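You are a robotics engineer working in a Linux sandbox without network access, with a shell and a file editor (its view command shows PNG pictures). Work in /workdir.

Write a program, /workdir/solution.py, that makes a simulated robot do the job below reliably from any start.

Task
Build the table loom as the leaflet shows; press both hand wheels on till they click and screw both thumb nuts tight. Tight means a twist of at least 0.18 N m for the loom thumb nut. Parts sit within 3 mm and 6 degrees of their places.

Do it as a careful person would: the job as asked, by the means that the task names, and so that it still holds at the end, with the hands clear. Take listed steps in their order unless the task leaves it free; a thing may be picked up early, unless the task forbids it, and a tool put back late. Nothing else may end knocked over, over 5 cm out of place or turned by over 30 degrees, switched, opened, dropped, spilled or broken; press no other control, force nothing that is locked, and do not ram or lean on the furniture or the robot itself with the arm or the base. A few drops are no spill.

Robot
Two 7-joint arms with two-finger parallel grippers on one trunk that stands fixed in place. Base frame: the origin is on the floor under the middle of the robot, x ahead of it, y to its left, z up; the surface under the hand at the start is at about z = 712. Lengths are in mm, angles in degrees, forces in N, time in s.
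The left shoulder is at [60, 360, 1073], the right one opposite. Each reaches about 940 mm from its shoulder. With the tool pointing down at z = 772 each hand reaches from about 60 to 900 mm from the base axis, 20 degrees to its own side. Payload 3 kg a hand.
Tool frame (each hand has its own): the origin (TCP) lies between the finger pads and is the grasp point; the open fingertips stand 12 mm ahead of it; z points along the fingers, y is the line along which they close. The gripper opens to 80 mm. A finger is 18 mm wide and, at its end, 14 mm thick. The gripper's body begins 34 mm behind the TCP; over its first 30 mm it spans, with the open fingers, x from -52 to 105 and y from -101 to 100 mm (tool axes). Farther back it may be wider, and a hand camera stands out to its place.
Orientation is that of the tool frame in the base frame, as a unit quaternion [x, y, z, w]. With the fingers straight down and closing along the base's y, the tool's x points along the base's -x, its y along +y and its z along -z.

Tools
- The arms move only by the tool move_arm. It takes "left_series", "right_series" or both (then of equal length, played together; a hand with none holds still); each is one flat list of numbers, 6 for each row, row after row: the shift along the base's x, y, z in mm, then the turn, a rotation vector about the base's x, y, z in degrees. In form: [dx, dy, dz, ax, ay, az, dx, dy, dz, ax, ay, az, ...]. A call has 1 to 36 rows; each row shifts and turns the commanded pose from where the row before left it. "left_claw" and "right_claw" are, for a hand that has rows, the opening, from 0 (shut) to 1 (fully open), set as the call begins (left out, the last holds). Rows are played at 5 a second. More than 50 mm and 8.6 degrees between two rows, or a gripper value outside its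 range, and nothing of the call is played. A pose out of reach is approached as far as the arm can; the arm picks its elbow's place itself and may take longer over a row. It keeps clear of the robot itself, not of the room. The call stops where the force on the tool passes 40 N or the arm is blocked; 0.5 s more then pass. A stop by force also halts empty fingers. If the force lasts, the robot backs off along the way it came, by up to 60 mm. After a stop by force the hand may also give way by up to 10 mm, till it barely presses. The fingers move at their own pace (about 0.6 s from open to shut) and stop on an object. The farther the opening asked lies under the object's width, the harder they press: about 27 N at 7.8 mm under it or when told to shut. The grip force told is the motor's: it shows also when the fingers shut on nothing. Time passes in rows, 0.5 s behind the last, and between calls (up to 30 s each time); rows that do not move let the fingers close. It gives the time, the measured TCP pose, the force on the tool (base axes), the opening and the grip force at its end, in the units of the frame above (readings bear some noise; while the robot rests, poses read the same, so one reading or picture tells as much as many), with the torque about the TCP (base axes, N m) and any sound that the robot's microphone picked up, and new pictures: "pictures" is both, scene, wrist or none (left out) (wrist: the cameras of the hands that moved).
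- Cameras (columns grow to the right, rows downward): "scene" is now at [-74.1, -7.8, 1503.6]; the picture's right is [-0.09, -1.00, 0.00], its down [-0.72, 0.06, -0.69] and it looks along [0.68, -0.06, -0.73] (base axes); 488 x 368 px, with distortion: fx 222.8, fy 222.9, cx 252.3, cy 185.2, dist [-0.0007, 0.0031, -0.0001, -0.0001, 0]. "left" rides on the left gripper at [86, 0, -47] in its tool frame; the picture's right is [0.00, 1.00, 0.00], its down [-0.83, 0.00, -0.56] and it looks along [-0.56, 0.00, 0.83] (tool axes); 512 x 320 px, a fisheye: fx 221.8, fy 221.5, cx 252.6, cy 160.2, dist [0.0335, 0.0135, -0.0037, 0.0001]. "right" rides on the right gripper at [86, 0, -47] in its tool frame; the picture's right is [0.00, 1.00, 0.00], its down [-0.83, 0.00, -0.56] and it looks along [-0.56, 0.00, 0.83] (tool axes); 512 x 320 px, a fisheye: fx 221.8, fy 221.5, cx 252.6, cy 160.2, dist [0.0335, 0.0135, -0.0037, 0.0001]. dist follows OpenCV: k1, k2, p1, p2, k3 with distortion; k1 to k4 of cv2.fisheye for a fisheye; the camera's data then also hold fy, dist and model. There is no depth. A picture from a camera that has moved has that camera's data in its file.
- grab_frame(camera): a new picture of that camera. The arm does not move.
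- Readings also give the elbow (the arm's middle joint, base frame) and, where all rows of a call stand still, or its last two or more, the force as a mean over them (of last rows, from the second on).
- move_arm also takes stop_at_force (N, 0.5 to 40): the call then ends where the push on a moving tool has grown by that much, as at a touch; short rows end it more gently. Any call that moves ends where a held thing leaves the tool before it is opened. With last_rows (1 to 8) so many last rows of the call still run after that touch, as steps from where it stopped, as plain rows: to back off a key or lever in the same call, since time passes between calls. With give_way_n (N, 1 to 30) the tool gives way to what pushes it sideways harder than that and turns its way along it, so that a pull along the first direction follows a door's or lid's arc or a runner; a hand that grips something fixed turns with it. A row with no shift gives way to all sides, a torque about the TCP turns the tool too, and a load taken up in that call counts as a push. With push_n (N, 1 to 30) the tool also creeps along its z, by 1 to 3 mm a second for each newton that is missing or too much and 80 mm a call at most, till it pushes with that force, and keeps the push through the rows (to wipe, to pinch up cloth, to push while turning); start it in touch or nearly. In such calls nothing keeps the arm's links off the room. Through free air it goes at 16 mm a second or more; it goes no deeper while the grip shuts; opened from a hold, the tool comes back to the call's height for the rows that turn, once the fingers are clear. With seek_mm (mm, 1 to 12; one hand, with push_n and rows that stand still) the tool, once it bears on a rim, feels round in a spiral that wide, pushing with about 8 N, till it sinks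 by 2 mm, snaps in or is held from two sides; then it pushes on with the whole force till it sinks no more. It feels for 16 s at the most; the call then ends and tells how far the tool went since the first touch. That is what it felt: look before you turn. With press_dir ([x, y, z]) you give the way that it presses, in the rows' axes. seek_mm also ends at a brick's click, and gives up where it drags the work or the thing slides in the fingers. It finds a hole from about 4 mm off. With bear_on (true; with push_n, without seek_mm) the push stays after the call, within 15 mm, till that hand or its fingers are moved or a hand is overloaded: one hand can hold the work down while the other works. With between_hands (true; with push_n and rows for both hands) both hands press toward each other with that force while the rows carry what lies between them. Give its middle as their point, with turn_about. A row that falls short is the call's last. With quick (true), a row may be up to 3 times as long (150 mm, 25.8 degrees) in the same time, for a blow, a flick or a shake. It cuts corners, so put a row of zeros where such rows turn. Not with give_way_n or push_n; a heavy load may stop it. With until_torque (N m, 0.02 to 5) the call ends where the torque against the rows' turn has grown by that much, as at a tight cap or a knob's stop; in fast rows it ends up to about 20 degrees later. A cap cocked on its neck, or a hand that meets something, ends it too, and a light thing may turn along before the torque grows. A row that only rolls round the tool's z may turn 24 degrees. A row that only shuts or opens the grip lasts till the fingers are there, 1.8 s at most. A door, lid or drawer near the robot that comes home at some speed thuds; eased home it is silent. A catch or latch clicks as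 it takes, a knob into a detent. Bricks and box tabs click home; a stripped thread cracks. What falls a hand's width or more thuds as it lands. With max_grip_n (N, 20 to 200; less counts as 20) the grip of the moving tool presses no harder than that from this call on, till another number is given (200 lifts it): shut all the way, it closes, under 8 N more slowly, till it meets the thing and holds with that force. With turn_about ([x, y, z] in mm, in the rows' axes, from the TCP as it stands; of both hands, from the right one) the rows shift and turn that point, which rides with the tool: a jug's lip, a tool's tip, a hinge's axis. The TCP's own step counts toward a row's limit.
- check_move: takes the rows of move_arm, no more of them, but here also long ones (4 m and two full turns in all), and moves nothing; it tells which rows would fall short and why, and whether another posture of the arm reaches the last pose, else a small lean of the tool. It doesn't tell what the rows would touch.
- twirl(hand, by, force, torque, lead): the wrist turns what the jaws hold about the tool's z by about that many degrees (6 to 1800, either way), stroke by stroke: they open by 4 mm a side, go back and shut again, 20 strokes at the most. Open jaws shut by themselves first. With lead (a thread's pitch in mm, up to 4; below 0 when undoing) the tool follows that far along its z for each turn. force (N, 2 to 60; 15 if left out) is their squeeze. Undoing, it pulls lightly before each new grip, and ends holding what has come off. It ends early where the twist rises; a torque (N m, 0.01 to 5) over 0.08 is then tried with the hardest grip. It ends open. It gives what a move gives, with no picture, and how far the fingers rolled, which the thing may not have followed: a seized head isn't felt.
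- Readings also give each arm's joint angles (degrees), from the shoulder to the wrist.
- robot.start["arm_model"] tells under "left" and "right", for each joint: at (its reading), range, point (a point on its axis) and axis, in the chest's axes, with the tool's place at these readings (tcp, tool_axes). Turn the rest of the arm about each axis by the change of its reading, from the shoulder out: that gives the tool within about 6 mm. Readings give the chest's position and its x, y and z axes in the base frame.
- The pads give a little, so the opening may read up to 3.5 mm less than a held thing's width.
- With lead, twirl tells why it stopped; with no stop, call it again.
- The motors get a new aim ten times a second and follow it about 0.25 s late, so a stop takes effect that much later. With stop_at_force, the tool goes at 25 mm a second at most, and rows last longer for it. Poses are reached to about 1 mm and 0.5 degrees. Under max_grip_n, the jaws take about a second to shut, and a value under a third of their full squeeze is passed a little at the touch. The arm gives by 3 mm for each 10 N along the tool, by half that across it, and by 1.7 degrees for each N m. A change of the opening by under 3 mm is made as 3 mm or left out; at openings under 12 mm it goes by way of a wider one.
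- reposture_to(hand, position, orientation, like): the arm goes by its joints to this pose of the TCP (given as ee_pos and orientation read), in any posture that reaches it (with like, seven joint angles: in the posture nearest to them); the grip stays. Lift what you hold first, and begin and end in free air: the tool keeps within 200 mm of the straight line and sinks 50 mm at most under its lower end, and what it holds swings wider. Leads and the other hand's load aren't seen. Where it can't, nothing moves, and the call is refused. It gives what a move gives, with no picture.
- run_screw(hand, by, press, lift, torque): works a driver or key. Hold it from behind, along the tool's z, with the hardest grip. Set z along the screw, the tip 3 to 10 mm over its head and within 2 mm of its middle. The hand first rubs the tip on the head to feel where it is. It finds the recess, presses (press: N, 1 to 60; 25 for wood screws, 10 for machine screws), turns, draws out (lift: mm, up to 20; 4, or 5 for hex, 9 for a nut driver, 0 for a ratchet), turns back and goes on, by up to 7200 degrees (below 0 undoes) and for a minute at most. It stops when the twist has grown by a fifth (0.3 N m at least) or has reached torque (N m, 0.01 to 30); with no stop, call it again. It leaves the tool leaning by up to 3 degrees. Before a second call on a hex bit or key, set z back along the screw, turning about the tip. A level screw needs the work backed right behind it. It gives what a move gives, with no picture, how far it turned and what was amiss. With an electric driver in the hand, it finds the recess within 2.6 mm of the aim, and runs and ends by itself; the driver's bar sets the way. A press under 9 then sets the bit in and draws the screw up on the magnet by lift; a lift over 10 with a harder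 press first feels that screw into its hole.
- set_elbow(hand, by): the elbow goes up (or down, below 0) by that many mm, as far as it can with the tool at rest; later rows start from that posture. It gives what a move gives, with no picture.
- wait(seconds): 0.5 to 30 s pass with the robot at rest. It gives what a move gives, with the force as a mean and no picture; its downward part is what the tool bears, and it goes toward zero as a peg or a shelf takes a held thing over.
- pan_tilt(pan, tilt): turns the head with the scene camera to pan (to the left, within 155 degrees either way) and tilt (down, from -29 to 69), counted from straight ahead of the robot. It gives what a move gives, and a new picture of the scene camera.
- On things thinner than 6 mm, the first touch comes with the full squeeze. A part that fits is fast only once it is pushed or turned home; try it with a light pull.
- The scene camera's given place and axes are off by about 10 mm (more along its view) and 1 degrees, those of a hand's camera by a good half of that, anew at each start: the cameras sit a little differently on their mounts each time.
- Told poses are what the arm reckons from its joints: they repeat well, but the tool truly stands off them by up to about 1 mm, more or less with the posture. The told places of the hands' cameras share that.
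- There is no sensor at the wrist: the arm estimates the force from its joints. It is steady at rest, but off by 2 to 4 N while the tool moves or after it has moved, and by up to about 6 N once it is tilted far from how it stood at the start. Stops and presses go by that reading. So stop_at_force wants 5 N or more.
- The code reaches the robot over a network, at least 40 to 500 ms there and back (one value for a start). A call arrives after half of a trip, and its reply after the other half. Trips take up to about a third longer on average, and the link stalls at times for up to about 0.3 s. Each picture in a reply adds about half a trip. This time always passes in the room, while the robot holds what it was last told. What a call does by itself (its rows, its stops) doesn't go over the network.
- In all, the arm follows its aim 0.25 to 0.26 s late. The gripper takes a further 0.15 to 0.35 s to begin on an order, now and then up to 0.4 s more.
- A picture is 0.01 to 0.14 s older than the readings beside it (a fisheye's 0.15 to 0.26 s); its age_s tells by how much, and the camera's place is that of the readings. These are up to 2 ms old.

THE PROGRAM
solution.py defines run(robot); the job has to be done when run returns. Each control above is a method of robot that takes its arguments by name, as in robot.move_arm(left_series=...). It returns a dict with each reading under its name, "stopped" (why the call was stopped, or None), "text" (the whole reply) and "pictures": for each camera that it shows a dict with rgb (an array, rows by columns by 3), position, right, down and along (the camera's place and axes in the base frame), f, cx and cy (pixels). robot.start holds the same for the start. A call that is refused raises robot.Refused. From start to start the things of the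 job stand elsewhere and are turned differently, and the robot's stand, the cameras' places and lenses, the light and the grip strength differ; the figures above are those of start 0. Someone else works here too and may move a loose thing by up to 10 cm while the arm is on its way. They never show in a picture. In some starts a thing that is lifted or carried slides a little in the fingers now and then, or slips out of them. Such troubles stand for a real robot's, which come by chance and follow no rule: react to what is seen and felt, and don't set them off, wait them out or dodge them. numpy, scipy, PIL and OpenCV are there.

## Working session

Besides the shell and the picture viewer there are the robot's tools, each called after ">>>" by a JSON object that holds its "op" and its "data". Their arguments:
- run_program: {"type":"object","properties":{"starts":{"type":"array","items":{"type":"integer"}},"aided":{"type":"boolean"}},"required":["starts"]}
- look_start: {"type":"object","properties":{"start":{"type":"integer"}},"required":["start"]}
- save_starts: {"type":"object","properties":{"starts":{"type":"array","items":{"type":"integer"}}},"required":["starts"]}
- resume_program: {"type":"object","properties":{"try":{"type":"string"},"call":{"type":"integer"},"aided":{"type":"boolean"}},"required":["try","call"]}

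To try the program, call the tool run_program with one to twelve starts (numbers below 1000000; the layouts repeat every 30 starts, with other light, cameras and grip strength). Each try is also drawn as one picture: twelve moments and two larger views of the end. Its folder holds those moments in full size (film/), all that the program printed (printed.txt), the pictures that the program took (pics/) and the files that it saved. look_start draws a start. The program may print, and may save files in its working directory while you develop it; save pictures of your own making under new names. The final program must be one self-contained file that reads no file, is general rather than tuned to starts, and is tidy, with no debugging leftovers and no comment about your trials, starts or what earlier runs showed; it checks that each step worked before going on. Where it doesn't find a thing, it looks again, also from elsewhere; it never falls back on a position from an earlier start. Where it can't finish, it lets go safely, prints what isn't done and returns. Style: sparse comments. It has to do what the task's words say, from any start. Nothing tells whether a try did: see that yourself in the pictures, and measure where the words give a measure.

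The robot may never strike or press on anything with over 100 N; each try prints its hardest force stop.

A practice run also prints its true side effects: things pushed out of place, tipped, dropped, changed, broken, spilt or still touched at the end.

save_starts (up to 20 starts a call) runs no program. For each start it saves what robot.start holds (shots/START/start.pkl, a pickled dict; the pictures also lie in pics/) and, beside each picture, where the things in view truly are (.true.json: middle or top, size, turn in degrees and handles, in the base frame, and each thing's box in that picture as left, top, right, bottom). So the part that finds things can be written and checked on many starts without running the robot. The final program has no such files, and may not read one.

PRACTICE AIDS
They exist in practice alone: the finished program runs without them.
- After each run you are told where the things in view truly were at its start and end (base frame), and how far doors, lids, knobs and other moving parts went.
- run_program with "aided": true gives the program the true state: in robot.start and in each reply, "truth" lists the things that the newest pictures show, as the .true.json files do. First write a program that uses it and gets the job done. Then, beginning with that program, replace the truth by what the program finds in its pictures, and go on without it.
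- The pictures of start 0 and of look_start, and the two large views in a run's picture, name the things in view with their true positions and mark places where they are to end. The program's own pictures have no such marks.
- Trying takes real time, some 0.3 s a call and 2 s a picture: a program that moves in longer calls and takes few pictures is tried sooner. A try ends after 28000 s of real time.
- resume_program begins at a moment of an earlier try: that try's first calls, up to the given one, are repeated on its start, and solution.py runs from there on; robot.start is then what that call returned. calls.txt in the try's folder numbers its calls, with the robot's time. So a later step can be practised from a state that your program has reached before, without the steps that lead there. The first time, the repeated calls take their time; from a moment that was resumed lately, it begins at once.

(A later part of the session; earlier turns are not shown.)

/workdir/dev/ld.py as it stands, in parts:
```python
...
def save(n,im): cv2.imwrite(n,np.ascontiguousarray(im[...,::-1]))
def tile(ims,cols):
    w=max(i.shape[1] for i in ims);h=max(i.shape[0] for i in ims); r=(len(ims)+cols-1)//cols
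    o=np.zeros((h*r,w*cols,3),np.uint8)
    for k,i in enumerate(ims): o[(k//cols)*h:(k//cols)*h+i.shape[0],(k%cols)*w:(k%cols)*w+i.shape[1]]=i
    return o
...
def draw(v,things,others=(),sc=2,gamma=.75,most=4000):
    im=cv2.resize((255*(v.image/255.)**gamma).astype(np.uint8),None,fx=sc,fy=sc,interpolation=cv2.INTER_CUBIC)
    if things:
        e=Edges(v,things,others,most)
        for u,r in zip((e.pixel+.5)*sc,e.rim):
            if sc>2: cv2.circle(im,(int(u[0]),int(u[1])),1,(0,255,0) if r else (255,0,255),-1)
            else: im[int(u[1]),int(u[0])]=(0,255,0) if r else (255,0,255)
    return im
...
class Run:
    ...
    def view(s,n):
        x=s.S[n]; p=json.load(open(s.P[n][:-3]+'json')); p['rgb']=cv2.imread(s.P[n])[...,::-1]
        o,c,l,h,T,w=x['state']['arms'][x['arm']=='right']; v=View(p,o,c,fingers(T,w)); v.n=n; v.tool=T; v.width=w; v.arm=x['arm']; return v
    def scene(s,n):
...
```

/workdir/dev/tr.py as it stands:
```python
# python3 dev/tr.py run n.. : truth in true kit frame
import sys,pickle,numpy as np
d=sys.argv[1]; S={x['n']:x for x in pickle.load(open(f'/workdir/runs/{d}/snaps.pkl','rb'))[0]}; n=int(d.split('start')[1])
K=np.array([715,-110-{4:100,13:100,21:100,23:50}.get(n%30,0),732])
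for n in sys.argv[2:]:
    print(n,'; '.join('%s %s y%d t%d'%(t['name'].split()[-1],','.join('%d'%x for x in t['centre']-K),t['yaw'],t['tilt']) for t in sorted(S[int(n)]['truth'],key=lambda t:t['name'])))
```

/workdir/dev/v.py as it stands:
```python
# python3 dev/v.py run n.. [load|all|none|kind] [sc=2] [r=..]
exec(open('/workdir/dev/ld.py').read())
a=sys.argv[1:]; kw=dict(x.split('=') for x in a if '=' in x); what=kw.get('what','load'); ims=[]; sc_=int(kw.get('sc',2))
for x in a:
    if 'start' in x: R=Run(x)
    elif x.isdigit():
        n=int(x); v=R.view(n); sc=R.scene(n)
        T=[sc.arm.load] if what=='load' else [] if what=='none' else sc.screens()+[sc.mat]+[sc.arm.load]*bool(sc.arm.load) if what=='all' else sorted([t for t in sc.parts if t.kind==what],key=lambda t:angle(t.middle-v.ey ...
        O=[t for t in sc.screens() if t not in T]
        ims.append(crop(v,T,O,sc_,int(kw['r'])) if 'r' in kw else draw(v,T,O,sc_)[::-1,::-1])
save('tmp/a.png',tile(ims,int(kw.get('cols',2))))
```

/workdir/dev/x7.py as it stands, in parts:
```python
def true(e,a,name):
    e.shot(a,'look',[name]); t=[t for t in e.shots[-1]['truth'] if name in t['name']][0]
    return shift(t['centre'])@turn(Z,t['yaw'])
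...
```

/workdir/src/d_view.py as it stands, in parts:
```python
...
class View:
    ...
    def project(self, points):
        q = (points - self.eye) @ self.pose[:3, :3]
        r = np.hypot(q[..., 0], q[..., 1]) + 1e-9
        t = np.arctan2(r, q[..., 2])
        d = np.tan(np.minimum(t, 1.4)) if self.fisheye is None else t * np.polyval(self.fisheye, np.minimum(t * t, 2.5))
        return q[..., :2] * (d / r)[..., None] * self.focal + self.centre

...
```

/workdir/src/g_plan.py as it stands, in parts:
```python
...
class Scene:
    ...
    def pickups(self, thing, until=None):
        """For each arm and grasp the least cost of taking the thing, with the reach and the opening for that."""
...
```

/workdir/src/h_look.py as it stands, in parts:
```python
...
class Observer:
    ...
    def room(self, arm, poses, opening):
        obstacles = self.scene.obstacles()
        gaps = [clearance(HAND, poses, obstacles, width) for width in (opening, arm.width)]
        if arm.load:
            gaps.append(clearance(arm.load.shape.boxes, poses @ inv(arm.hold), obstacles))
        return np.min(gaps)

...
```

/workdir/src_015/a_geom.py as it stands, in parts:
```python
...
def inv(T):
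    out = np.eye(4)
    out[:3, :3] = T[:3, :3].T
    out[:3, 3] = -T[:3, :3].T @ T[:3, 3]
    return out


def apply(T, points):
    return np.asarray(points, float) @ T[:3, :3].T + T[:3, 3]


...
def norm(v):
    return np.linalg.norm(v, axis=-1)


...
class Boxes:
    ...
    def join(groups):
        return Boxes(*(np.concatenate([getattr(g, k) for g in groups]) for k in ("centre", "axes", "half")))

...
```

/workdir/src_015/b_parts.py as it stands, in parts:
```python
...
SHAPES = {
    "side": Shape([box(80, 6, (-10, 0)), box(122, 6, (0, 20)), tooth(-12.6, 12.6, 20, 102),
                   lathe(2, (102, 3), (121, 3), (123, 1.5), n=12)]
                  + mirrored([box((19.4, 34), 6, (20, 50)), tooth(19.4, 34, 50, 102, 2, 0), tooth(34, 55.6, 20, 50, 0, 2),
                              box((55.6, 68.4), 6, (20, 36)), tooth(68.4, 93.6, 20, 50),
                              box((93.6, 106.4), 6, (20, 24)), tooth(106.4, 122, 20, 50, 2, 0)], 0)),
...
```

```bash
cd /workdir && ./L 020_start17 344 400; python3 dev/tr.py 020_start17 362 374 376 378 383 389 395 398 2>&1 | cut -c1-700
```

```text
344 track rod (v344) mark 0.78 [0.9 0.1 0 0 0.3 0] TRUE err[0.8 -1.0 1.5] yaw 179.8/90 tilt 0.4/90
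344 track rod (v344) mark 0.79 [0.7 0.1 0.3 0 0.6 0] TRUE err[0.7 -1.0 1.8] yaw 179.8/90 tilt 0.7/90
344 shows_seated -> True
344 ===== blue heddle
344 carry blue heddle[25.1 225.2 24.6] (blue heddle)
344 plan -> l c1.0 w9 o25 pick(l10 y0 m31) put(l9 y0 m17) hold[0 0 76.0] blue heddle
344 grasp blue heddle[25.1 225.2 24.6] move
348 track blue heddle (v348) mark 2.11 [0 0.2 0.2 0.6 0.1 0.1] TRUE err[1.3 0.1 0.4] yaw 0/90 tilt 0.6/0
350 . l [741.5 114.0 793.1] F [-0.8 -1.1 0] w 25.0 
352 . l [741.4 113.9 818.5] F [-1.0 -1.1 -0.4] w 9.4 
352 put left [0 16.0 20.0] [0 0 88.0]
356 track blue heddle (v356) mark 2.26 [0.1 0 -0.1 0.1 -0.1 0] TRUE err[0.5 0.2 0.1] yaw 179.7/90 tilt 0.3/0
356 track blue heddle (v356) mark 2.28 [0.2 0 -0.2 0.1 -0.1 0] TRUE err[0.5 0.3 0.2] yaw 179.7/90 tilt 0.3/0
358 track blue heddle (v358) mark 2.30 [0.2 0.1 -0.1 0.2 -0.1 0.1] TRUE err[0.6 0 0.4] yaw 179.7/90 tilt 0.3/0
358 track blue heddle (v358) mark 2.27 [0.2 0.1 -0.2 0.2 -0.1 0.1] TRUE err[0.6 0 0.5] yaw 179.7/90 tilt 0.3/0
359 . l [718.2 -94.5 827.1] F [-0.2 -1.3 0.1] w 9.4 touch
359 lower -> True miss[0.3 0.3 -0.2 0.1 -0.2 -0.1]
362 track blue heddle (v362) mark 2.41 [0.5 0.5 0.2 0 0.2 0] TRUE err[1.1 -0.2 0.7] yaw 179.8/90 tilt 0.2/0
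362 track blue heddle (v362) mark 2.42 [0.3 0.7 0.5 0.4 0.4 0.1] TRUE err[0.9 0.1 1.0] yaw 179.9/90 tilt 0.6/0
362 shows_seated -> True
362 ===== yellow heddle
362 carry yellow heddle[25.2 170.2 24.7] (yellow heddle)
362 plan -> r c1.6 w9 o25 pick(l10 y0 m16) put(l9 y0 m36) hold[-0.5 0 79.0] yellow heddle
362 grasp yellow heddle[25.2 170.2 24.7] move
366 track yellow heddle (v366) mark 1.98 [0.4 -0.1 0.2 0 0.2 -0.1] TRUE err[1.1 -1.0 1.5] yaw 180.0/90 tilt 0.2/0
368 . r [741.2 59.5 797.4] F [3.0 0.6 0] w 25.5 
370 . r [740.9 59.6 823.0] F [0.3 1.0 1.4] w 9.4 
370 put right [0 -16.0 20.0] [0 0 88.0]
374 track yellow heddle (v374) mark 1.36 [0.4 -0.3 0.3 0.2 0.8 -0.2] TRUE err[-0.5 -0.7 6.3] yaw 0.7/90 tilt 0.8/0
374 track yellow heddle (v374) mark 1.59 [2.3 -0.3 6.8 0.2 2.0 -0.4] TRUE err[-2.1 -0.8 -0.3] yaw 0.8/90 tilt 2.0/0
376 track yellow heddle (v376) mark 1.67 [-0.6 0.1 -0.2 0.1 -1.0 0.2] TRUE err[-0.1 -0.2 0.6] yaw 179.5/89 tilt 0.9/2
376 track yellow heddle (v376) mark 1.62 [0.4 0.3 -0.3 0.2 0.2 -0.2] TRUE err[-2.2 -0.2 0.4] yaw 179.9/89 tilt 0.3/2
378 . r [717.8 -126.8 914.5] F [0.2 -0.4 0] w 9.1 touch
379 . r [717.5 -126.6 906.4] F [2.1 -1.0 2.4] w 8.8 touch
380 . r [717.3 -127.0 895.8] F [0.2 -0.7 -0.4] w 9.0 touch
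381 . r [717.1 -125.8 889.4] F [-0.4 -0.8 1.2] w 9.0 touch
381 lower -> False miss[0.6 1.6 50.9 0.1 -0.5 0.2] !!
382 . r [717.7 -126.8 926.5] F [2.4 0.1 -1.9] w 9.0 
383 track yellow heddle (v383) mark 0.69 [0 -0.7 0.3 0.2 -0.7 -0.6] TRUE err[-22.8 1.3 -4.0] yaw 0.7/88 tilt 0.5/34
383 track yellow heddle (v383) mark 0.75 [-3.0 -0.8 4.0 -0.1 -2.8 -0.3] TRUE err[-17.4 1.4 -7.1] yaw 0.4/88 tilt 1.7/34
385 . r [717.6 -125.5 885.3] F [-0.4 -0.6 3.3] w 9.0 touch
386 . r [717.0 -126.1 845.4] F [-2.2 -0.8 0.8] w 9.0 touch
387 . r [717.6 -125.6 845.9] F [0 -2.2 1.1] w 9.0 touch
387 lower -> False miss[-0.3 0.9 6.7 0 0 -0.1] !!
388 . r [718.6 -126.4 927.1] F [0.5 -1.0 0] w 9.0 
389 track yellow heddle (v389) mark 0.52 [0.2 -0.1 -0.1 -0.1 -0.6 -0.1] TRUE err[-43.8 2.6 -18.0] yaw 179.4/86 tilt 0.5/70
389 track yellow heddle (v389) mark 0.63 [1.8 -0.7 2.7 0.1 -9.0 -0.2] TRUE err[-38.1 1.8 -20.8] yaw 179.4/86 tilt 8.3/70
391 . r [718.4 -124.3 847.2] F [0.9 0.9 0.8] w 9.0 touch
392 . r [718.1 -125.3 837.5] F [0.4 -1.0 3.0] w 9.0 touch
392 lower -> True miss[0.1 -0.2 -1.3 -0.2 0 0]
395 track yellow heddle (v395) mark 0.71 [0.4 -0.3 0.1 -0.2 0 -0.4] TRUE err[-13.9 0.6 -5.2] yaw 179.5/85 tilt 0.1/90
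395 track yellow heddle (v395) mark 0.90 [0.4 3.4 -0.1 -0.4 0 3.7] TRUE err[-13.8 4.3 -5.4] yaw 3.5/85 tilt 0.4/90
395 shows_seated -> False !!
398 track yellow heddle (v395,v398) mark 0.55 [0.3 0.3 0 0 0 0.1] TRUE err[-13.7 0.4 -5.0] yaw 180.0/85 tilt 0.1/90
398 track yellow heddle (v395,v398) mark 0.59 [0.5 -1.5 -1.5 -0.4 0.2 -1.4] TRUE err[-13.6 -1.5 -6.5] yaw 178.5/85 tilt 0.4/90
398 shows_seated -> True
398 ===== bar
398 carry bar[-171.3 30.6 -2.0] (bar)
398 plan -> r c2.2 w52 o68 pick(l0 y89 m47) put(l0 y0 m31) hold[0 0 3.0] bar
398 grasp bar[-171.3 30.6 -2.0] move
362 key -58,99,51 y90 t0; key -59,-101,51 y-90 t0; key 62,99,51 y-90 t0; key 61,-101,51 y-90 t0; heddle 2,16,59 y-90 t0; beam -5,99,30 y-90 t90; beam -5,-100,30 y-90 t90; wheel -79,99,30 y-90 t90; rod 2,61,42 y-90 t90; rod 2,-62,42 y-90 t90; shuttle -204,-203,-6 y93 t0; side -58,-1,56 y-90 t0; side 62,-1,56 y90 t0; nut -133,-115,-8 y-32 t0; bar -172,30,-1 y0 t0; heddle 25,170,25 y-90 t0
374 key -58,99,51 y90 t0; key -59,-101,51 y-90 t0; key 62,99,51 y-90 t0; key 61,-101,51 y-90 t0; heddle 2,16,59 y-90 t0; beam -5,99,30 y-90 t90; beam -5,-100,30 y-90 t90; wheel -79,99,30 y-90 t90; rod 2,61,42 y-90 t90; rod 2,-62,42 y-90 t90; shuttle -204,-203,-6 y93 t0; side -58,-1,56 y-90 t0; side 62,-1,56 y90 t0; nut -133,-115,-8 y-32 t0; bar -172,30,-1 y0 t0; heddle 1,-17,162 y-90 t0
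376 key -58,99,51 y90 t0; key -59,-101,51 y-90 t0; key 62,99,51 y-90 t0; key 61,-101,51 y-90 t0; heddle 2,16,59 y-90 t0; beam -5,99,30 y-90 t90; beam -5,-100,30 y-90 t90; wheel -79,99,30 y-90 t90; rod 2,61,42 y-90 t90; rod 2,-62,42 y-90 t90; shuttle -204,-203,-6 y93 t0; side -58,-1,56 y-90 t0; side 62,-1,56 y90 t0; nut -133,-115,-8 y-32 t0; bar -172,30,-1 y0 t0; heddle 3,-17,149 y-91 t2
Traceback (most recent call last):
  File "/workdir/dev/tr.py", line 6, in <module>
    print(n,'; '.join('%s %s y%d t%d'%(t['name'].split()[-1],','.join('%d'%x for x in t['centre']-K),t['yaw'],t['tilt']) for t in sorted(S[int(n)]['truth'],key=lambda t:t['name'])))
                                                                                                                                         ~^^^^^^^^
KeyError: 378
```

```bash
cd /workdir && cat dev/ld.py | head -60; cat > dev/t19.py <<'E'
import sys,pickle,glob,numpy as np
exec(open('/workdir/dev/ld.py').read())
for d in sys.argv[1:]:
    S=pickle.load(open(f'/workdir/runs/{d}/snaps.pkl','rb'))[0]
    out=[];prev=None;cnt=0
    for x in S:
        st=x['state']; k=0 if x['arm']=='left' else 1
        o,c,l,h,P,w=st['arms'][k]
        if l is None: prev=None; continue
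        kind=st['parts'][l][0]; mid=apply(P@inv(h),SHAPES[kind].middle)
        T=[t for t in x['truth'] if {'wheel':'hand wheel'}.get(kind,kind) in t['name']]
        if not T: continue
        t=min(T,key=lambda t:norm(t['centre']-mid))
        if norm(t['centre']-mid)>50: continue
        tm=apply(inv(P),t['centre'])
        ref=apply(inv(h),SHAPES[kind].middle) if prev is None else prev
        cnt+=prev is None
        if norm(tm-ref)>2.5: out.append('%d %s%s %s'%(x['n'],kind,'*' if prev is None else '',np.round(tm-ref,1)))
        prev=tm
    print(d,cnt,' | '.join(out))
E
python3 dev/t19.py 020_start0 020_start1 020_start3 020_start4 020_start10 020_start12 020_start14 020_start17 015_start10 015_start12 015_start14 015_start22
```

```text
import os,glob,pickle,time,sys; os.chdir('/workdir')
for f in sorted(glob.glob('src/*.py'))+['dev/am.py']: exec(compile(open(f).read(),f,'exec'))
np.set_printoptions(precision=2,suppress=True,linewidth=170)
def save(n,im): cv2.imwrite(n,np.ascontiguousarray(im[...,::-1]))
def tile(ims,cols):
    w=max(i.shape[1] for i in ims);h=max(i.shape[0] for i in ims); r=(len(ims)+cols-1)//cols
    o=np.zeros((h*r,w*cols,3),np.uint8)
    for k,i in enumerate(ims): o[(k//cols)*h:(k//cols)*h+i.shape[0],(k%cols)*w:(k%cols)*w+i.shape[1]]=i
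    return o
def spose(s):
    st=s['state']; n=s['cam']; T=shift(st[n+'_ee_pos']); T[:3,:3]=Rotation.from_quat(st[n+'_orientation']).as_matrix(); return T
def mkview(s,offset=np.eye(4),cast=np.zeros(3)): return View(s,offset,cast,fingers(spose(s),s['state'][s['cam']+'_width']))
def draw(v,things,others=(),sc=2,gamma=.75,most=4000):
    im=cv2.resize((255*(v.image/255.)**gamma).astype(np.uint8),None,fx=sc,fy=sc,interpolation=cv2.INTER_CUBIC)
    if things:
        e=Edges(v,things,others,most)
        for u,r in zip((e.pixel+.5)*sc,e.rim):
            if sc>2: cv2.circle(im,(int(u[0]),int(u[1])),1,(0,255,0) if r else (255,0,255),-1)
            else: im[int(u[1]),int(u[0])]=(0,255,0) if r else (255,0,255)
    return im
def crop(v,things,others=(),sc=4,r=45,c=None):
    im=draw(v,things,others,sc); u=(v.project(things[0].middle if c is None else c)+.5)*sc
    return cv2.getRectSubPix(im,(2*r*sc,2*r*sc),(round(float(u[0]))-.5,round(float(u[1]))-.5))[::-1,::-1]
I=np.eye(4)
def kitthings(K): return [t.at(K@t.pose) for t in [Thing('mat',I,MAT),Thing('base',I,BASE)]+[Thing('holder',I,h) for h in HOLDERS]+[Thing(k,T) for k,T in NESTS]]
def survey14(n):
    d=f'runs/014_start{n}'; cal=pickle.load(open('dev/cal14.pkl','rb')); S=pickle.load(open(d+'/shots.pkl','rb')); V=[]
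    for h in('left','right'):
        v=[mkview(s,cal[d,h][0]) for s in S if s['cam']==h]; c=colour_cast(v)
        for x in v: x.cast=c
        V+=v
    tr=list({(t['name'],tuple(t['centre'])):t for s in S[1:] for t in s['truth']}.values())
    return V,stepped(cal[d,'left'][1],step(cal[d,'left'][1],cal[d,'right'][1])/2),tr
N14=(0,1,2,3,4,5,9,13,15,18,20,25)
class FakeRobot:
    def __init__(s,n): s.start=pickle.load(open(f'shots/{n}/start.pkl','rb'))
def mkarms(n=0):
    L=Link(FakeRobot(n)); return [Arm(L,'left'),Arm(L,'right')]
def desc(m,th,sc):
    if not m: return 'NONE'
    A=th.pose@m.reach; B=sc.kit@m.goal@m.hold; c=m.arm.chain
    return '%s c%.1f w%d o%d pick(l%d y%d m%d) put(l%d y%d m%d) hold%s %s'%(m.arm.name[0],m.cost,m.width,m.opening,leaning(A),c.split(A)[1],c.solve([A])[1][0],leaning(B),c.split(B)[1],c.solve([B])[1][0],m.hold[:3,3].round(),m.seat or ('stage',m.goal[:3,3].round().tolist(),round(angle(m.goal[:3,2],Z))))
import json
class Run:
    def __init__(s,d):
        s.d='runs/'+d; s.S={x['n']:x for x in pickle.load(open(s.d+'/snaps.pkl','rb'))[0]}; s.start=int(d.split('start')[1])
        P=sorted(glob.glob(s.d+'/pics/*.png'),key=lambda f:int(os.path.basename(f).split('_')[0])); P=[p for p in P if 'scene' not in p and not os.path.basename(p).startswith('000')]
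        s.P=dict(zip(sorted(s.S),P[len(P)-len(s.S):]))
    def view(s,n):
        x=s.S[n]; p=json.load(open(s.P[n][:-3]+'json')); p['rgb']=cv2.imread(s.P[n])[...,::-1]
        o,c,l,h,T,w=x['state']['arms'][x['arm']=='right']; v=View(p,o,c,fingers(T,w)); v.n=n; v.tool=T; v.width=w; v.arm=x['arm']; return v
    def scene(s,n):
        S=s.S[n]['state']; sc=Scene(S['kit'],mkarms(s.start%30)); sc.parts=[]
        for k,p,su,h in S['parts']: t=Thing(k,p); t.sure=su; t.handled=h; sc.parts.append(t)
        sc.room=[Thing(k,p,Shape(pc,500 if k=='table' else 50)) for k,p,pc in S['room']]
        for x,(i,d,p) in zip(sc.seats,S['seats']): x.part=None if i is None else sc.parts[i]; x.done=d; x.pose=p
        for a,(o,c,l,h,T,w) in zip(sc.arms,S['arms']):
            a.offset=o; a.cast=c; a.load=None if l is None else sc.parts[l]; a.hold=h; a.aim=T
            if a.load: a.load.pose=T@inv(h)
        sc.arm=sc.arms[s.S[n]['arm']=='right']; return sc
020_start0 6 56 key* [0.8 0.8 2.4] | 150 beam* [1.9 0.6 2.6]
020_start1 6 
020_start3 10 78 key* [-4.8 -0.2  0.5] | 99 shuttle* [ 5.2  0.6 -0.5] | 141 side* [ 1.  -0.5  2.5] | 160 beam* [-0.9 -0.2  2.4] | 177 beam* [-0.8 -0.9  2.3] | 209 key* [ 1.7 -0.1  2. ] | 418 key* [1.3 0.1 3. ]
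020_start4 17 120 side* [1.6 0.  2.1] | 426 bar* [-0.6  0.6  2.7]
020_start10 17 190 key* [-3.1 -0.1  0.3] | 349 key* [-2.2 -0.5  2.3]
020_start12 20 
020_start14 16 264 key* [-4.4  0.4 -2.8]
020_start17 14 338 rod* [ 0.5 -0.   2.5] | 374 yellow heddle* [1.6 0.3 6.6] | 383 yellow heddle [-22.2  -2.4   0.1] | 389 yellow heddle [-23.1   0.4 -10. ]
015_start10 11 
015_start12 10 147 beam* [-0.4 -0.3  2.8] | 174 beam* [-0.3  0.2  3. ]
015_start14 0 
015_start22 13 168 beam [-0.1  0.3  2.6] | 195 beam* [-0.8 -0.2  2.8] | 226 key* [ 2.7 -0.   0.7] | 467 rod* [-0.   0.4  3.1] | 495 rod* [0.  0.  3.1]
```

```bash
cd /workdir && grep -n "=====\|TROUBLE\|left the" runs/020_start14/log.txt | cut -d: -f2- | sed 's/  */ /g' | cut -c1-150
```

```text
 34 63.5 ===== near side cpu 19
 78 164.7 ===== far side cpu 29
 96 200.8 ===== left beam cpu 30
 115 232.5 ===== right beam cpu 31
 132 262.0 ===== far left key cpu 32
 139 276.5 !! TROUBLE lost the key
 139 276.5 ===== far left key cpu 33
 164 320.3 ===== far left key cpu 38
 188 365.6 ===== far left key cpu 40
 206 396.0 ===== far left key cpu 41
 220 421.3 . move_arm r [573.6 39.5 835.3] F [-0.9 0.8 -0.2] T -0.14 w 0.0 stopped in row 9 (right hand): the held thing left the tool; the commanded 
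 220 421.3 !! TROUBLE lost the key
 220 421.3 ===== far left key cpu 43
 236 452.3 !! TROUBLE lost the key
 236 452.3 ===== far left key cpu 50
 270 527.8 ===== far left key cpu 59
 274 534.0 !! TROUBLE the key is not as last seen
 274 534.0 ===== far left key cpu 59
 278 541.8 !! TROUBLE lost the key
 278 541.8 ===== far left key cpu 60
 301 593.6 ===== far left key cpu 66
 319 623.7 ===== left wheel cpu 67
 337 653.1 ===== left wheel cpu 68
 362 694.4 ===== right wheel cpu 68
 380 720.7 ===== right wheel cpu 69
 408 766.8 ===== left rod cpu 69
 427 799.0 ===== right rod cpu 70
 446 829.9 ===== blue heddle cpu 70
 476 878.2 ===== yellow heddle cpu 71
 494 917.6 ===== bar cpu 72
 503 934.5 . move_arm r [542.6 -80.4 879.6] F [-2.2 -0.7 -0.7] T -0.02 w 41.2 heard: thud | stopped in row 5 (right hand): the held thing left the too
 503 934.5 !! TROUBLE lost the bar
 503 934.5 ===== bar cpu 72
```

```bash
cd /workdir && W=170 ./L 020_start14 206 300 "track key (v[0-9]*) mark [12]" | grep -v "identify" | head -70; W=200 ./L 020_start14 446 476 | grep -v "track" ; W=220 ./L 020_start14 494 520 | head -20
```

```text
206 shows_seated -> True
206 ===== far left key
206 carry key[-217.2 166.5 -6.4] 
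206 inspect key[-217.2 166.5 -6.4]
212 track key (v210,v212) mark 1.61 [0.2 -0.1 -0.2 0.5 0 0.7] TRUE err[-0.7 -0.4 0.6] yaw 153.7/152 tilt 0.5/0
212 inspect -> key[-217.0 166.4 -6.7] up[0 0 1.0]TRUE err[-0.7 -0.4 0.5] yaw 153.6/152 tilt 0/0
212 plan -> r c2.1 w18 o34 pick(l0 y153 m42) put(l0 y-90 m5) hold[0 0 10.0] far left key
212 grasp key[-217.0 166.4 -6.7] move
216 . r [496.6 57.2 734.8] F [-1.4 -0.5 0.2] w 34.3 
218 . r [496.1 57.0 760.4] F [-1.4 -1.1 -2.1] w 17.5 
218 put right [60.0 100.0 51.0] [0 0 19.0]
220 . r [573.6 39.5 835.3] F [-0.9 0.8 -0.2] w 0 the held thing left the tool
220 !! TROUBLE lost the key
220 ===== far left key
220 search key key[-140.5 149.0 93.6]
224 discover -> key[60.0 -100.0 51.0] key[-60.0 -100.0 51.0] key[-60.0 100.0 51.0] key[-119.8 170.9 -4.0]
224 carry key[-119.8 170.9 -4.0] 
224 inspect key[-119.8 170.9 -4.0]
226 track key (v226) mark 0.88 [1.0 -0.1 0.2 -2.3 -3.0 -2.3] TRUE err[3.4 3.4 -2.5] yaw 23.3/100 tilt 51.3/46
230 track key (v226,v230) mark 0.88 [0.2 -0.1 0 -1.7 -0.3 -3.2] TRUE err[2.4 3.3 -2.7] yaw 20.3/100 tilt 48.7/46
232 track key (v226,v230,v232) mark 0.84 [0 -0.6 -0.6 -1.3 -0.7 -1.2] TRUE err[2.8 3.2 -3.0] yaw 20.6/100 tilt 49.4/46
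236 track key (v226,v230,v232,v236) mark 0.78 [0.1 0.1 0 -0.1 -0.4 0.1] TRUE err[2.9 3.3 -3.0] yaw 21.2/100 tilt 49.8/46
236 !! TROUBLE lost the key
236 ===== far left key
236 search key key[-119.5 170.1 -4.6]
240 discover -> key[60.0 -100.0 51.0] key[-60.0 -100.0 51.0] key[-60.0 100.0 51.0] key[-121.6 168.0 -3.8]
240 carry key[-121.6 168.0 -3.8] 
240 inspect key[-121.6 168.0 -3.8]
242 track key (v242) mark 0.84 [-1.0 0.5 0.4 0.3 3.8 2.6] TRUE err[-0.5 1.2 -2.2] yaw 102.3/100 tilt 14.1/46
244 track key (v242,v244) mark 0.87 [-0.3 -1.0 0.9 -1.8 0.9 4.2] TRUE err[0.1 -0.5 -1.8] yaw 103.7/100 tilt 13.3/46
248 track key (v242,v244,v248) mark 0.64 [2.7 -0.8 -0.5 -1.1 4.2 3.0] TRUE err[0.6 -0.3 -0.3] yaw 105.0/100 tilt 4.3/46
252 track key (v242,v244,v248,v252) mark 0.81 [0.1 0 0.2 0.1 -0.1 0.2] TRUE err[-0.8 -0.4 0.1] yaw 31.4/100 tilt 44.9/46
252 inspect -> key[-120.1 166.1 -4.5] up[-0.2 0.2 1.0]TRUE err[2.0 -1.1 -3.1] yaw 102.0/100 tilt 14.8/46
252 plan -> l c6.1 w26 o42 pick(l10 y-167 m44) put(l14 y-60 m47) hold[0 2.1 13.7] ('stage', [-170.0, 290.0, -1.0], 0)
252 grasp key[-120.1 166.1 -4.5] move
258 . l [595.4 58.7 740.6] F [0.3 -0.2 1.0] w 41.9 
260 . l [595.4 57.8 766.3] F [0.9 0.3 -0.2] w 26.1 
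260 put left [-170.0 290.0 -1.0] [0 0 15.0]
264 track key (v264) mark 0.62 [-0.8 0 -0.8 0 -0.8 0] TRUE err[-2.2 3.1 -1.0] yaw 29.7/30 tilt 0.7/33
264 track key (v264) mark 0.98 [-3.3 0 -5.9 -0.1 -8.0 0.1] TRUE err[0.5 -1.6 3.0] yaw 29.6/30 tilt 8.0/33
266 track key (v266) mark 0.98 [-0.2 0 -0.1 0 -0.1 0] TRUE err[0.5 -2.1 2.4] yaw 30.1/31 tilt 0.2/25
266 track key (v266) mark 0.98 [0.5 0 -0.7 0 0 0] TRUE err[0.3 -1.7 3.2] yaw 30.1/31 tilt 0.2/25
267 . l [542.4 181.7 743.0] F [-1.3 -0.5 2.1] w 26.1 touch
268 . l [542.4 181.6 743.0] F [-0.7 -0.1 1.9] w 26.1 touch
268 lower -> True miss[-0.8 0 2.6 0 0.2 0.2]
270 ===== far left key
270 carry key[-170.0 290.0 -1.0] 
270 plan -> l c1.8 w18 o34 pick(l15 y-150 m48) put(l15 y-90 m13) hold[-1.3 0 9.8] far left key
270 grasp key[-170.0 290.0 -1.0] move
274 track key (v274) mark 0.19 [-0.5 1.7 0 0 0 0.6] TRUE err[6.8 -11.2 4.5] yaw 30.4/31 tilt 0.1/90
274 !! TROUBLE the key is not as last seen
274 ===== far left key
274 carry key[-170.0 290.0 -1.0] 
274 inspect key[-170.0 290.0 -1.0]
276 track key (v276) mark 0.16 [-2.1 1.0 0.3 1.6 -1.6 1.4] TRUE err[5.4 -11.9 4.9] yaw 31.3/31 tilt 2.2/90
278 track key (v276,v278) mark 0.18 [0.7 1.7 0.2 -0.5 -0.3 0.9] TRUE err[8.2 -10.8 4.7] yaw 30.7/31 tilt 0.6/90
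278 !! TROUBLE lost the key
278 ===== far left key
278 search key key[-170.0 290.0 -1.0]
282 discover -> key[60.0 -100.0 51.0] key[-60.0 -100.0 51.0] key[-60.0 100.0 51.0] key[-178.3 301.9 -4.8]
282 carry key[-178.3 301.9 -4.8] 
282 inspect key[-178.3 301.9 -4.8]
286 track key (v284,v286) mark 1.45 [0 0.2 0.2 -0.3 -0.3 -0.8] TRUE err[-0.7 -0.6 0.8] yaw 29.8/31 tilt 90.4/90
286 inspect -> key[-178.3 302.0 -4.7] up[0 1.0 0]TRUE err[-0.8 -0.6 0.7] yaw 29.7/31 tilt 90.0/90
286 plan -> r c9.4 w26 o42 pick(l30 y119 m12) put(l59 y0 m14) hold[0 6.9 10.0] ('stage', [-170.0, 290.0, -1.0], 0)
286 grasp key[-178.3 302.0 -4.7] move
291 . r [532.4 200.3 734.5] F [-1.4 0.7 -0.8] w 41.9 
293 . r [532.9 200.0 759.5] F [-1.8 1.8 -2.6] w 25.7 
293 put right [-170.0 290.0 -1.0] [0 0 15.0]
295 track key (v295) mark 0.96 [-0.5 -0.2 -0.2 0.1 0.4 -0.1] TRUE err[-1.4 -0.5 0.9] yaw 90.2/90 tilt 0.4/1
446 shows_seated -> True
446 ===== blue heddle
446 carry blue heddle[24.8 224.6 25.8] (blue heddle)
446 plan -> l c1.0 w9 o25 pick(l9 y0 m31) put(l9 y0 m18) hold[0 0 76.0] blue heddle
446 grasp blue heddle[24.8 224.6 25.8] move
452 . l [741.8 114.8 796.3] F [-0.8 1.7 1.3] w 25.1 
454 . l [741.3 114.8 820.5] F [-0.7 1.4 -0.4] w 9.2 
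454 put left [0 16.0 20.0] [0 0 88.0]
462 . l [719.5 -95.3 908.9] F [-1.5 1.3 2.6] w 9.2 touch
463 . l [719.5 -95.3 908.7] F [0.3 1.5 2.6] w 9.2 touch
463 lower -> False miss[1.8 -0.3 79.0 0.1 -0.4 0] !!
464 . l [718.9 -94.7 917.8] F [1.4 1.9 -0.8] w 9.2 
467 . l [718.6 -94.9 908.9] F [0.5 2.0 2.2] w 9.2 touch
468 . l [718.8 -95.3 908.7] F [-0.4 1.0 1.4] w 9.2 touch
468 lower -> False miss[1.1 -0.3 79.3 0.2 -0.5 0.2] !!
469 . l [718.4 -94.7 916.7] F [-0.8 1.6 0.1] w 9.2 
472 . l [718.3 -93.2 830.3] F [-0.2 1.8 1.5] w 9.2 touch
473 . l [718.3 -93.3 830.3] F [0 1.8 1.6] w 9.2 touch
473 lower -> True miss[0.1 -0.4 1.1 -0.1 0.1 0.1]
476 shows_seated -> True
476 ===== yellow heddle
476 carry yellow heddle[25.2 169.5 25.6] (yellow heddle)
476 plan -> r c1.6 w9 o25 pick(l9 y179 m16) put(l9 y179 m36) hold[-0.5 0 79.0] yellow heddle
476 grasp yellow heddle[25.2 169.5 25.6] move
494 track yellow heddle (v494) mark 1.36 [0.1 0 0.2 0 0 0.2] TRUE err[0.1 -0.6 1.0] yaw 0.2/90 tilt 0/0
494 track yellow heddle (v494) mark 1.38 [0.1 0.3 0.6 0.5 -0.4 0.3] TRUE err[0.1 -0.2 1.4] yaw 0.2/90 tilt 0.6/0
494 shows_seated -> True
494 ===== bar
494 carry bar[-172.3 29.7 -0.6] (bar)
494 plan -> r c1.7 w52 o68 pick(l0 y90 m47) put(l0 y179 m31) hold[0 0 3.0] bar
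494 grasp bar[-172.3 29.7 -0.6] move
498 track bar (v498) mark 1.42 [-0.2 0.6 -0.6 0.1 0 -0.1] TRUE err[-0.4 0 0.8] yaw 90.0/0 tilt 0/0
500 . r [542.7 -79.8 734.6] F [-3.0 -1.2 0.9] w 68.0 
502 . r [543.6 -80.4 759.8] F [-2.1 -0.8 -2.0] w 51.2 
502 put right [0 0 107.0] [0 0 27.0]
503 . r [542.6 -80.4 879.6] F [-2.2 -0.7 -0.7] w 41.2 heard: thud | the held thing left the tool
503 !! TROUBLE lost the bar
503 ===== bar
503 search bar bar[-172.6 29.9 143.8]
507 Traceback (most recent call last):
507 END
```

```bash
cd /workdir; W=200 ./L 020_start0 30 330 "track\|identify\|^ *[0-9]* *[0-9.]* *\. \|shows_seated\|lower\|put \|grasp " | head -70; python3 dev/tr.py 020_start0 $(python3 -c "
import pickle;S=pickle.load(open('runs/020_start0/snaps.pkl','rb'))[0];print(S[4]['n'])") | tr ';' '\n' | grep "key\|nut\|shuttle"
```

```text
34 discover -> key[-114.8 71.1 -0.7] key[-74.1 205.6 -1.3] key[144.2 122.7 -7.2] key[-180.7 140.4 -1.1]
34 discover -> nut[-85.1 -346.3 -7.1] nut[-197.2 -275.2 -7.5]
34 discover -> shuttle[-216.2 -140.4 -7.5]
34 ===== near side
34 inspect key[-114.8 71.1 -0.7]
38 inspect -> key[-116.1 72.0 -0.9] up[0 0 1.0]TRUE err[-1.3 -0.3 2.2] yaw 64.1/64 tilt 0/0
38 inspect key[-74.1 205.6 -1.3]
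44 inspect -> key[-76.4 207.0 -0.1] up[0 0 1.0]TRUE err[-1.2 -1.6 1.4] yaw 102.5/103 tilt 0/0
44 carry key[-76.4 207.0 -0.1] (far left key,near left key,far right key,near right key) aside=True
44 plan -> r c7.8 w26 o48 pick(l31 y201 m27) put(l29 y239 m10) hold[0 2.5 10.3] ('stage', [-155.0, -85.0, -1.0], 0)
62 inspect key[144.2 122.7 -7.2]
73 inspect -> key[137.3 122.7 -6.9] up[1.0 0 0]TRUE err[-0.7 -0.2 1.6] yaw 87.7/146 tilt 90.0/90
73 slide_heddles key[137.3 122.7 -6.9]
73 carry side[-49.0 343.9 51.3] (near side)
73 plan -> l c1.3 w12 o28 pick(l0 y0 m42) put(l0 y-89 m21) hold[0 0 95.0] near side
119 ===== far side
119 slide_heddles key[137.3 122.7 -6.9]
119 carry side[-48.8 283.7 52.0] (far side)
119 plan -> r c1.0 w12 o28 pick(l10 y0 m14) put(l9 y89 m23) hold[0 0 92.0] far side
138 ===== left beam
138 carry beam[11.8 -174.7 -1.3] (left beam)
138 plan -> r c1.7 w25 o41 pick(l0 y179 m32) put(l0 y180 m23) hold[0 0 6.0] left beam
157 ===== right beam
157 carry beam[11.9 -234.9 -1.3] (right beam)
157 plan -> r c1.1 w25 o41 pick(l0 y0 m33) put(l0 y0 m34) hold[0 0 6.0] right beam
175 ===== far left key
175 carry key[-180.7 140.4 -1.1] 
175 inspect key[-180.7 140.4 -1.1]
181 inspect -> key[-181.8 141.1 -0.4] up[0 0 1.0]TRUE err[-1.2 -0.7 2.4] yaw 169.5/169 tilt 0/0
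181 plan -> r c2.4 w18 o38 pick(l0 y181 m41) put(l0 y90 m42) hold[0 0 10.0] near right key
197 ===== far left key
197 carry key[137.3 122.7 -6.9] 
197 plan -> NONE
197 !! TROUBLE no way to take the key
197 ===== far left key
197 carry key[137.3 122.7 -6.9] 
197 inspect key[137.3 122.7 -6.9]
211 inspect -> key[136.0 125.6 -6.0] up[1.0 0 0]TRUE err[-1.1 0.5 1.7] yaw 91.3/146 tilt 90.0/90
211 plan -> NONE
211 !! TROUBLE no way to take the key
211 ===== far left key
211 carry key[136.0 125.6 -6.0] 
211 inspect key[136.0 125.6 -6.0]
222 inspect -> key[137.2 123.1 -7.6] up[1.0 0 0]TRUE err[0.3 -0.9 0] yaw 171.0/146 tilt 90.0/90
222 plan -> NONE
222 !! TROUBLE no way to take the key
222 ===== far left key
222 carry key[137.2 123.1 -7.6] 
222 inspect key[137.2 123.1 -7.6]
235 inspect -> key[137.1 123.9 -7.6] up[1.0 0 0]TRUE err[0.3 -0.8 0.4] yaw 5.7/146 tilt 90.0/90
235 plan -> NONE
235 !! TROUBLE no way to take the key
235 ===== far left key
235 carry key[137.1 123.9 -7.6] 
235 inspect key[137.1 123.9 -7.6]
248 inspect -> key[136.8 123.5 -7.3] up[1.0 0 0]TRUE err[0 -1.1 0.3] yaw 104.3/146 tilt 90.0/90
248 plan -> NONE
248 !! TROUBLE no way to take the key
248 ===== far left key
248 carry key[136.8 123.5 -7.3] 
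248 inspect key[136.8 123.5 -7.3]
261 inspect -> key[137.1 123.7 -7.5] up[1.0 0 0]TRUE err[0.1 -1.0 -0.1] yaw 62.7/146 tilt 90.0/90
261 plan -> NONE
261 !! TROUBLE no way to take the key
261 ===== far left key
261 carry key[137.1 123.7 -7.5] 
261 inspect key[137.1 123.7 -7.5]
274 inspect -> key[136.7 123.7 -7.1] up[1.0 0 0]TRUE err[0 -1.0 0.6] yaw 73.3/146 tilt 90.0/90
274 plan -> NONE
274 !! TROUBLE no way to take the key
11 key -75,207,-1 y103 t0
 key -182,141,-1 y-11 t0
 key -116,72,-1 y64 t0
 key 137,123,-7 y146 t90
 shuttle -216,-140,-8 y-40 t13
 nut -85,-346,-8 y71 t0
```

```bash
cd /workdir && export OMP_NUM_THREADS=1 OPENBLAS_NUM_THREADS=1; cat dev/t14.py; cat > /tmp/a.py <<'E'
exec(open('/workdir/dev/ld.py').read())
R=Run('020_start0'); print(sorted(R.S)[:40])
sc=R.scene(73)
k=[t for t in sc.parts if t.kind=='key' and apply(inv(sc.kit),t.middle)[0]>100][0]
sc2=R.scene(max(n for n in R.S if n<100))
k.pose=[t for t in sc2.parts if t.kind=='key' and apply(inv(sc.kit),t.middle)[0]>100][0].pose
print(inv(sc.kit)@k.pose)
for t in sc.room[1:]: print(inv(sc.kit)@t.pose, t.shape.corners.min(0), t.shape.corners.max(0))
print(sc.pickups(k)[0].min())
sc.parts=[t for t in sc.parts if 'heddle' not in t.kind]; print(sc.pickups(k)[0].min())
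sc.room=sc.room[:1]; print(sc.pickups(k)[0].min())
E
python3 /tmp/a.py; python3 dev/v.py 020_start0 66 73 what=none sc=1
```

```text
exec(open('/workdir/dev/ld.py').read())
# planner on true poses of all layouts
import json
V,K0,tr=survey14(0); B0=bystanders(V,K0,kitthings(K0)[2:])
for n in [int(a) for a in sys.argv[1:]] or range(30):
    tr=list({(t['name'],tuple(t['centre'])):t for f in glob.glob(f'shots/{n}/pics/*.true.json') for t in json.load(open(f))['things']}.values())
    K=shift(715,-110-{4:100,13:100,21:100,23:50}.get(n,0),732); sc=Scene(K,mkarms(n))
    if n in N14: V,K1,_=survey14(n); sc.room+=bystanders(V,K1,sc.standing())
    else: sc.room+=[b.at(shift(18*(i==0),0,0)@K@inv(K0)@b.pose) for i,b in enumerate(B0)]
    L=[]
    for t in tr:
        k=[k for k in('key','nut','shuttle') if k in t['name']]
        if not k: continue
        P=shift(t['centre'])@turn(Z,t['yaw'])
        if t['tilt']>80: P=P@(turn(X,90) if t['foot_top_z'][1]-t['foot_top_z'][0]<20 else turn(X,90)@turn(Z,90))
        elif t['tilt']>30 and k[0]=='key': P=P@turn(Y,t['tilt'])
        elif t['tilt']>5:
            c=apply(inv(K),t['centre']); d=[-X,X,-Y][int(np.argmin(np.abs([c[0]+205,c[0]-105,c[1]+380])))]; P=shift(t['centre'])@turn(np.cross(Z,d),t['tilt'])@turn(Z,t['yaw'])
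        L.append(Thing(k[0],P))
    sc.parts+=L; t0=time.time()
    def do(th,S,tag):
        for k in range(3):
            m=sc.plan(th,S or [s for s in sc.seats if s.kind==th.kind],not S)
            if not m or m.cost>(5.8 if m.seat else 7) or tag and th.middle[0]>800: print(n,tag,th.kind,th.middle.round(),round(angle(th.pose[:3,2],Z)),desc(m,th,sc))
            if not m: return
            th.pose=K@m.goal; th.handled=True
            if m.seat or not S: return m.seat
    for th in L:
        s=[s for s in sc.seats if s.kind==th.kind][0]; c=apply(inv(K),th.middle)
        if c[0]>-150 and abs(c[1])<230:
            a,b=sc.pickups(th)[0].min(),sc.pickups(th,s)[0].min()
            if a>5 and c[0]>0:
                H=[h for h in sc.parts if 'heddle' in h.kind]
                for h in H: h.pose=h.pose@shift(-55,0,0)
                a2=sc.pickups(th)[0].min(); print(n,'slide',a,a2)
                if a2<a-1:
                    a=a2; blk=[t for t in L if t.boxes.gaps(Boxes.join([h.boxes for h in H])).min()<6]
                    for h in H: h.pose=h.pose@shift(55,0,0)
                    for t in blk: do(t,[],'clear')
                    for h in H: h.pose=h.pose@shift(-55,0,0)
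                else:
                    for h in H: h.pose=h.pose@shift(55,0,0)
            if b>a+1.5: do(th,[],'early')
    for s in sc.seats[:15]+sc.seats[16:]:
      while not s.part:
        free=[x for x in sc.seats if x.kind==s.kind and not x.part]
        th=max([t for t in sc.parts if t.kind==s.kind and t not in [x.part for x in sc.seats]],key=lambda t:t.middle[1])
        r=do(th,free if s.kind=='key' else [s],'') or s
        r.part=th; th.pose=K@r.pose
    print(n,'%.0fs'%(time.time()-t0))
[3, 5, 7, 9, 11, 13, 15, 17, 20, 22, 24, 26, 28, 30, 32, 34, 36, 38, 41, 44, 48, 56, 58, 64, 68, 70, 73, 76, 84, 86, 91, 95, 101, 107, 113, 119, 123, 131, 133, 138]
[[  0.     0.19   0.98 137.24]
 [ -0.    -0.98   0.19 122.09]
 [  1.    -0.    -0.    -6.99]
 [  0.     0.     0.     1.  ]]
[[  0.88  -0.05   0.47 158.66]
 [  0.05   1.     0.02   9.07]
 [ -0.47   0.     0.88 -18.92]
 [  0.     0.     0.     1.  ]] [   0.   -207.15    0.  ] [200.   226.94 330.  ]
[[  -0.05    1.     -0.    -22.65]
 [  -1.     -0.05   -0.   -416.63]
 [  -0.      0.      1.    -18.92]
 [   0.      0.      0.      1.  ]] [ -8.   -33.05   0.  ] [200.   213.27  56.  ]
inf
inf
4.60342606411682Traceback (most recent call last):
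  File "/workdir/dev/v.py", line 7, in <module>
    n=int(x); v=R.view(n); sc=R.scene(n)
                ~~~~~~^^^
  File "<string>", line 50, in view
KeyError: 66
```

```bash
cd /workdir && export OMP_NUM_THREADS=1 OPENBLAS_NUM_THREADS=1; cat > /tmp/a.py <<'E'
exec(open('/workdir/dev/ld.py').read())
R=Run('020_start0')
sc=R.scene(76); ims=[]
for n in (9,13,15,64,70,73):
    v=R.view(n); im=draw(v,[],sc=1)
    t=sc.room[1]; lo,hi=t.shape.corners.min(0),t.shape.corners.max(0)
    P=[(0,y,z) for y in np.linspace(lo[1],hi[1],150) for z in (0,100,200)]+[(0,y,z) for y in (lo[1],hi[1]) for z in range(0,300,3)]
    for u in v.project(apply(t.pose,np.array(P))):
        cv2.circle(im,(int(u[0]),int(u[1])),0,(255,0,0),-1)
    ims.append(im[::-1,::-1])
save('tmp/a.png',tile(ims,2))
E
python3 /tmp/a.py; python3 - <<'E'
import json,glob
for n in (0,2,4,5,7,9,11,16,19):
    for f in glob.glob(f'/workdir/shots/{n}/pics/*scene.true.json'):
        for t in json.load(open(f))['things']:
            if 'leaflet' in t['name'] or ('key' in t['name'] and t['centre'][0]>790): print(n,{k:v for k,v in t.items() if k not in('box',)})
E
```

```text
0 {'name': 'bearing key', 'centre': [852.0, 13.0, 725.0], 'size': [26.0, 18.0, 26.0], 'yaw': 146.0, 'tilt': 90, 'foot_top_z': [712.0, 738.0]}
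2 {'name': 'bearing key', 'centre': [833.0, 42.0, 725.0], 'size': [26.0, 18.0, 26.0], 'yaw': 0.0, 'tilt': 0, 'foot_top_z': [712.0, 738.0]}
4 {'name': 'bearing key', 'centre': [828.0, -134.0, 725.0], 'size': [26.0, 18.0, 26.0], 'yaw': -92.0, 'tilt': 0, 'foot_top_z': [712.0, 738.0]}
5 {'name': 'bearing key', 'centre': [835.0, 35.0, 725.0], 'size': [26.0, 18.0, 26.0], 'yaw': 106.0, 'tilt': 0, 'foot_top_z': [712.0, 738.0]}
7 {'name': 'bearing key', 'centre': [852.0, -131.0, 721.0], 'size': [26.0, 18.0, 26.0], 'yaw': -84.0, 'tilt': 90, 'foot_top_z': [712.0, 730.0]}
9 {'name': 'bearing key', 'centre': [851.0, -17.0, 721.0], 'size': [26.0, 18.0, 26.0], 'yaw': 116.0, 'tilt': 90, 'foot_top_z': [712.0, 730.0]}
11 {'name': 'bearing key', 'centre': [834.0, -22.0, 725.0], 'size': [26.0, 18.0, 26.0], 'yaw': 1.0, 'tilt': 0, 'foot_top_z': [712.0, 738.0]}
16 {'name': 'bearing key', 'centre': [853.0, -77.0, 721.0], 'size': [26.0, 18.0, 26.0], 'yaw': 98.0, 'tilt': 90, 'foot_top_z': [712.0, 730.0]}
19 {'name': 'bearing key', 'centre': [849.0, -9.0, 725.0], 'size': [26.0, 18.0, 26.0], 'yaw': -2.0, 'tilt': 90, 'foot_top_z': [712.0, 738.0]}
```

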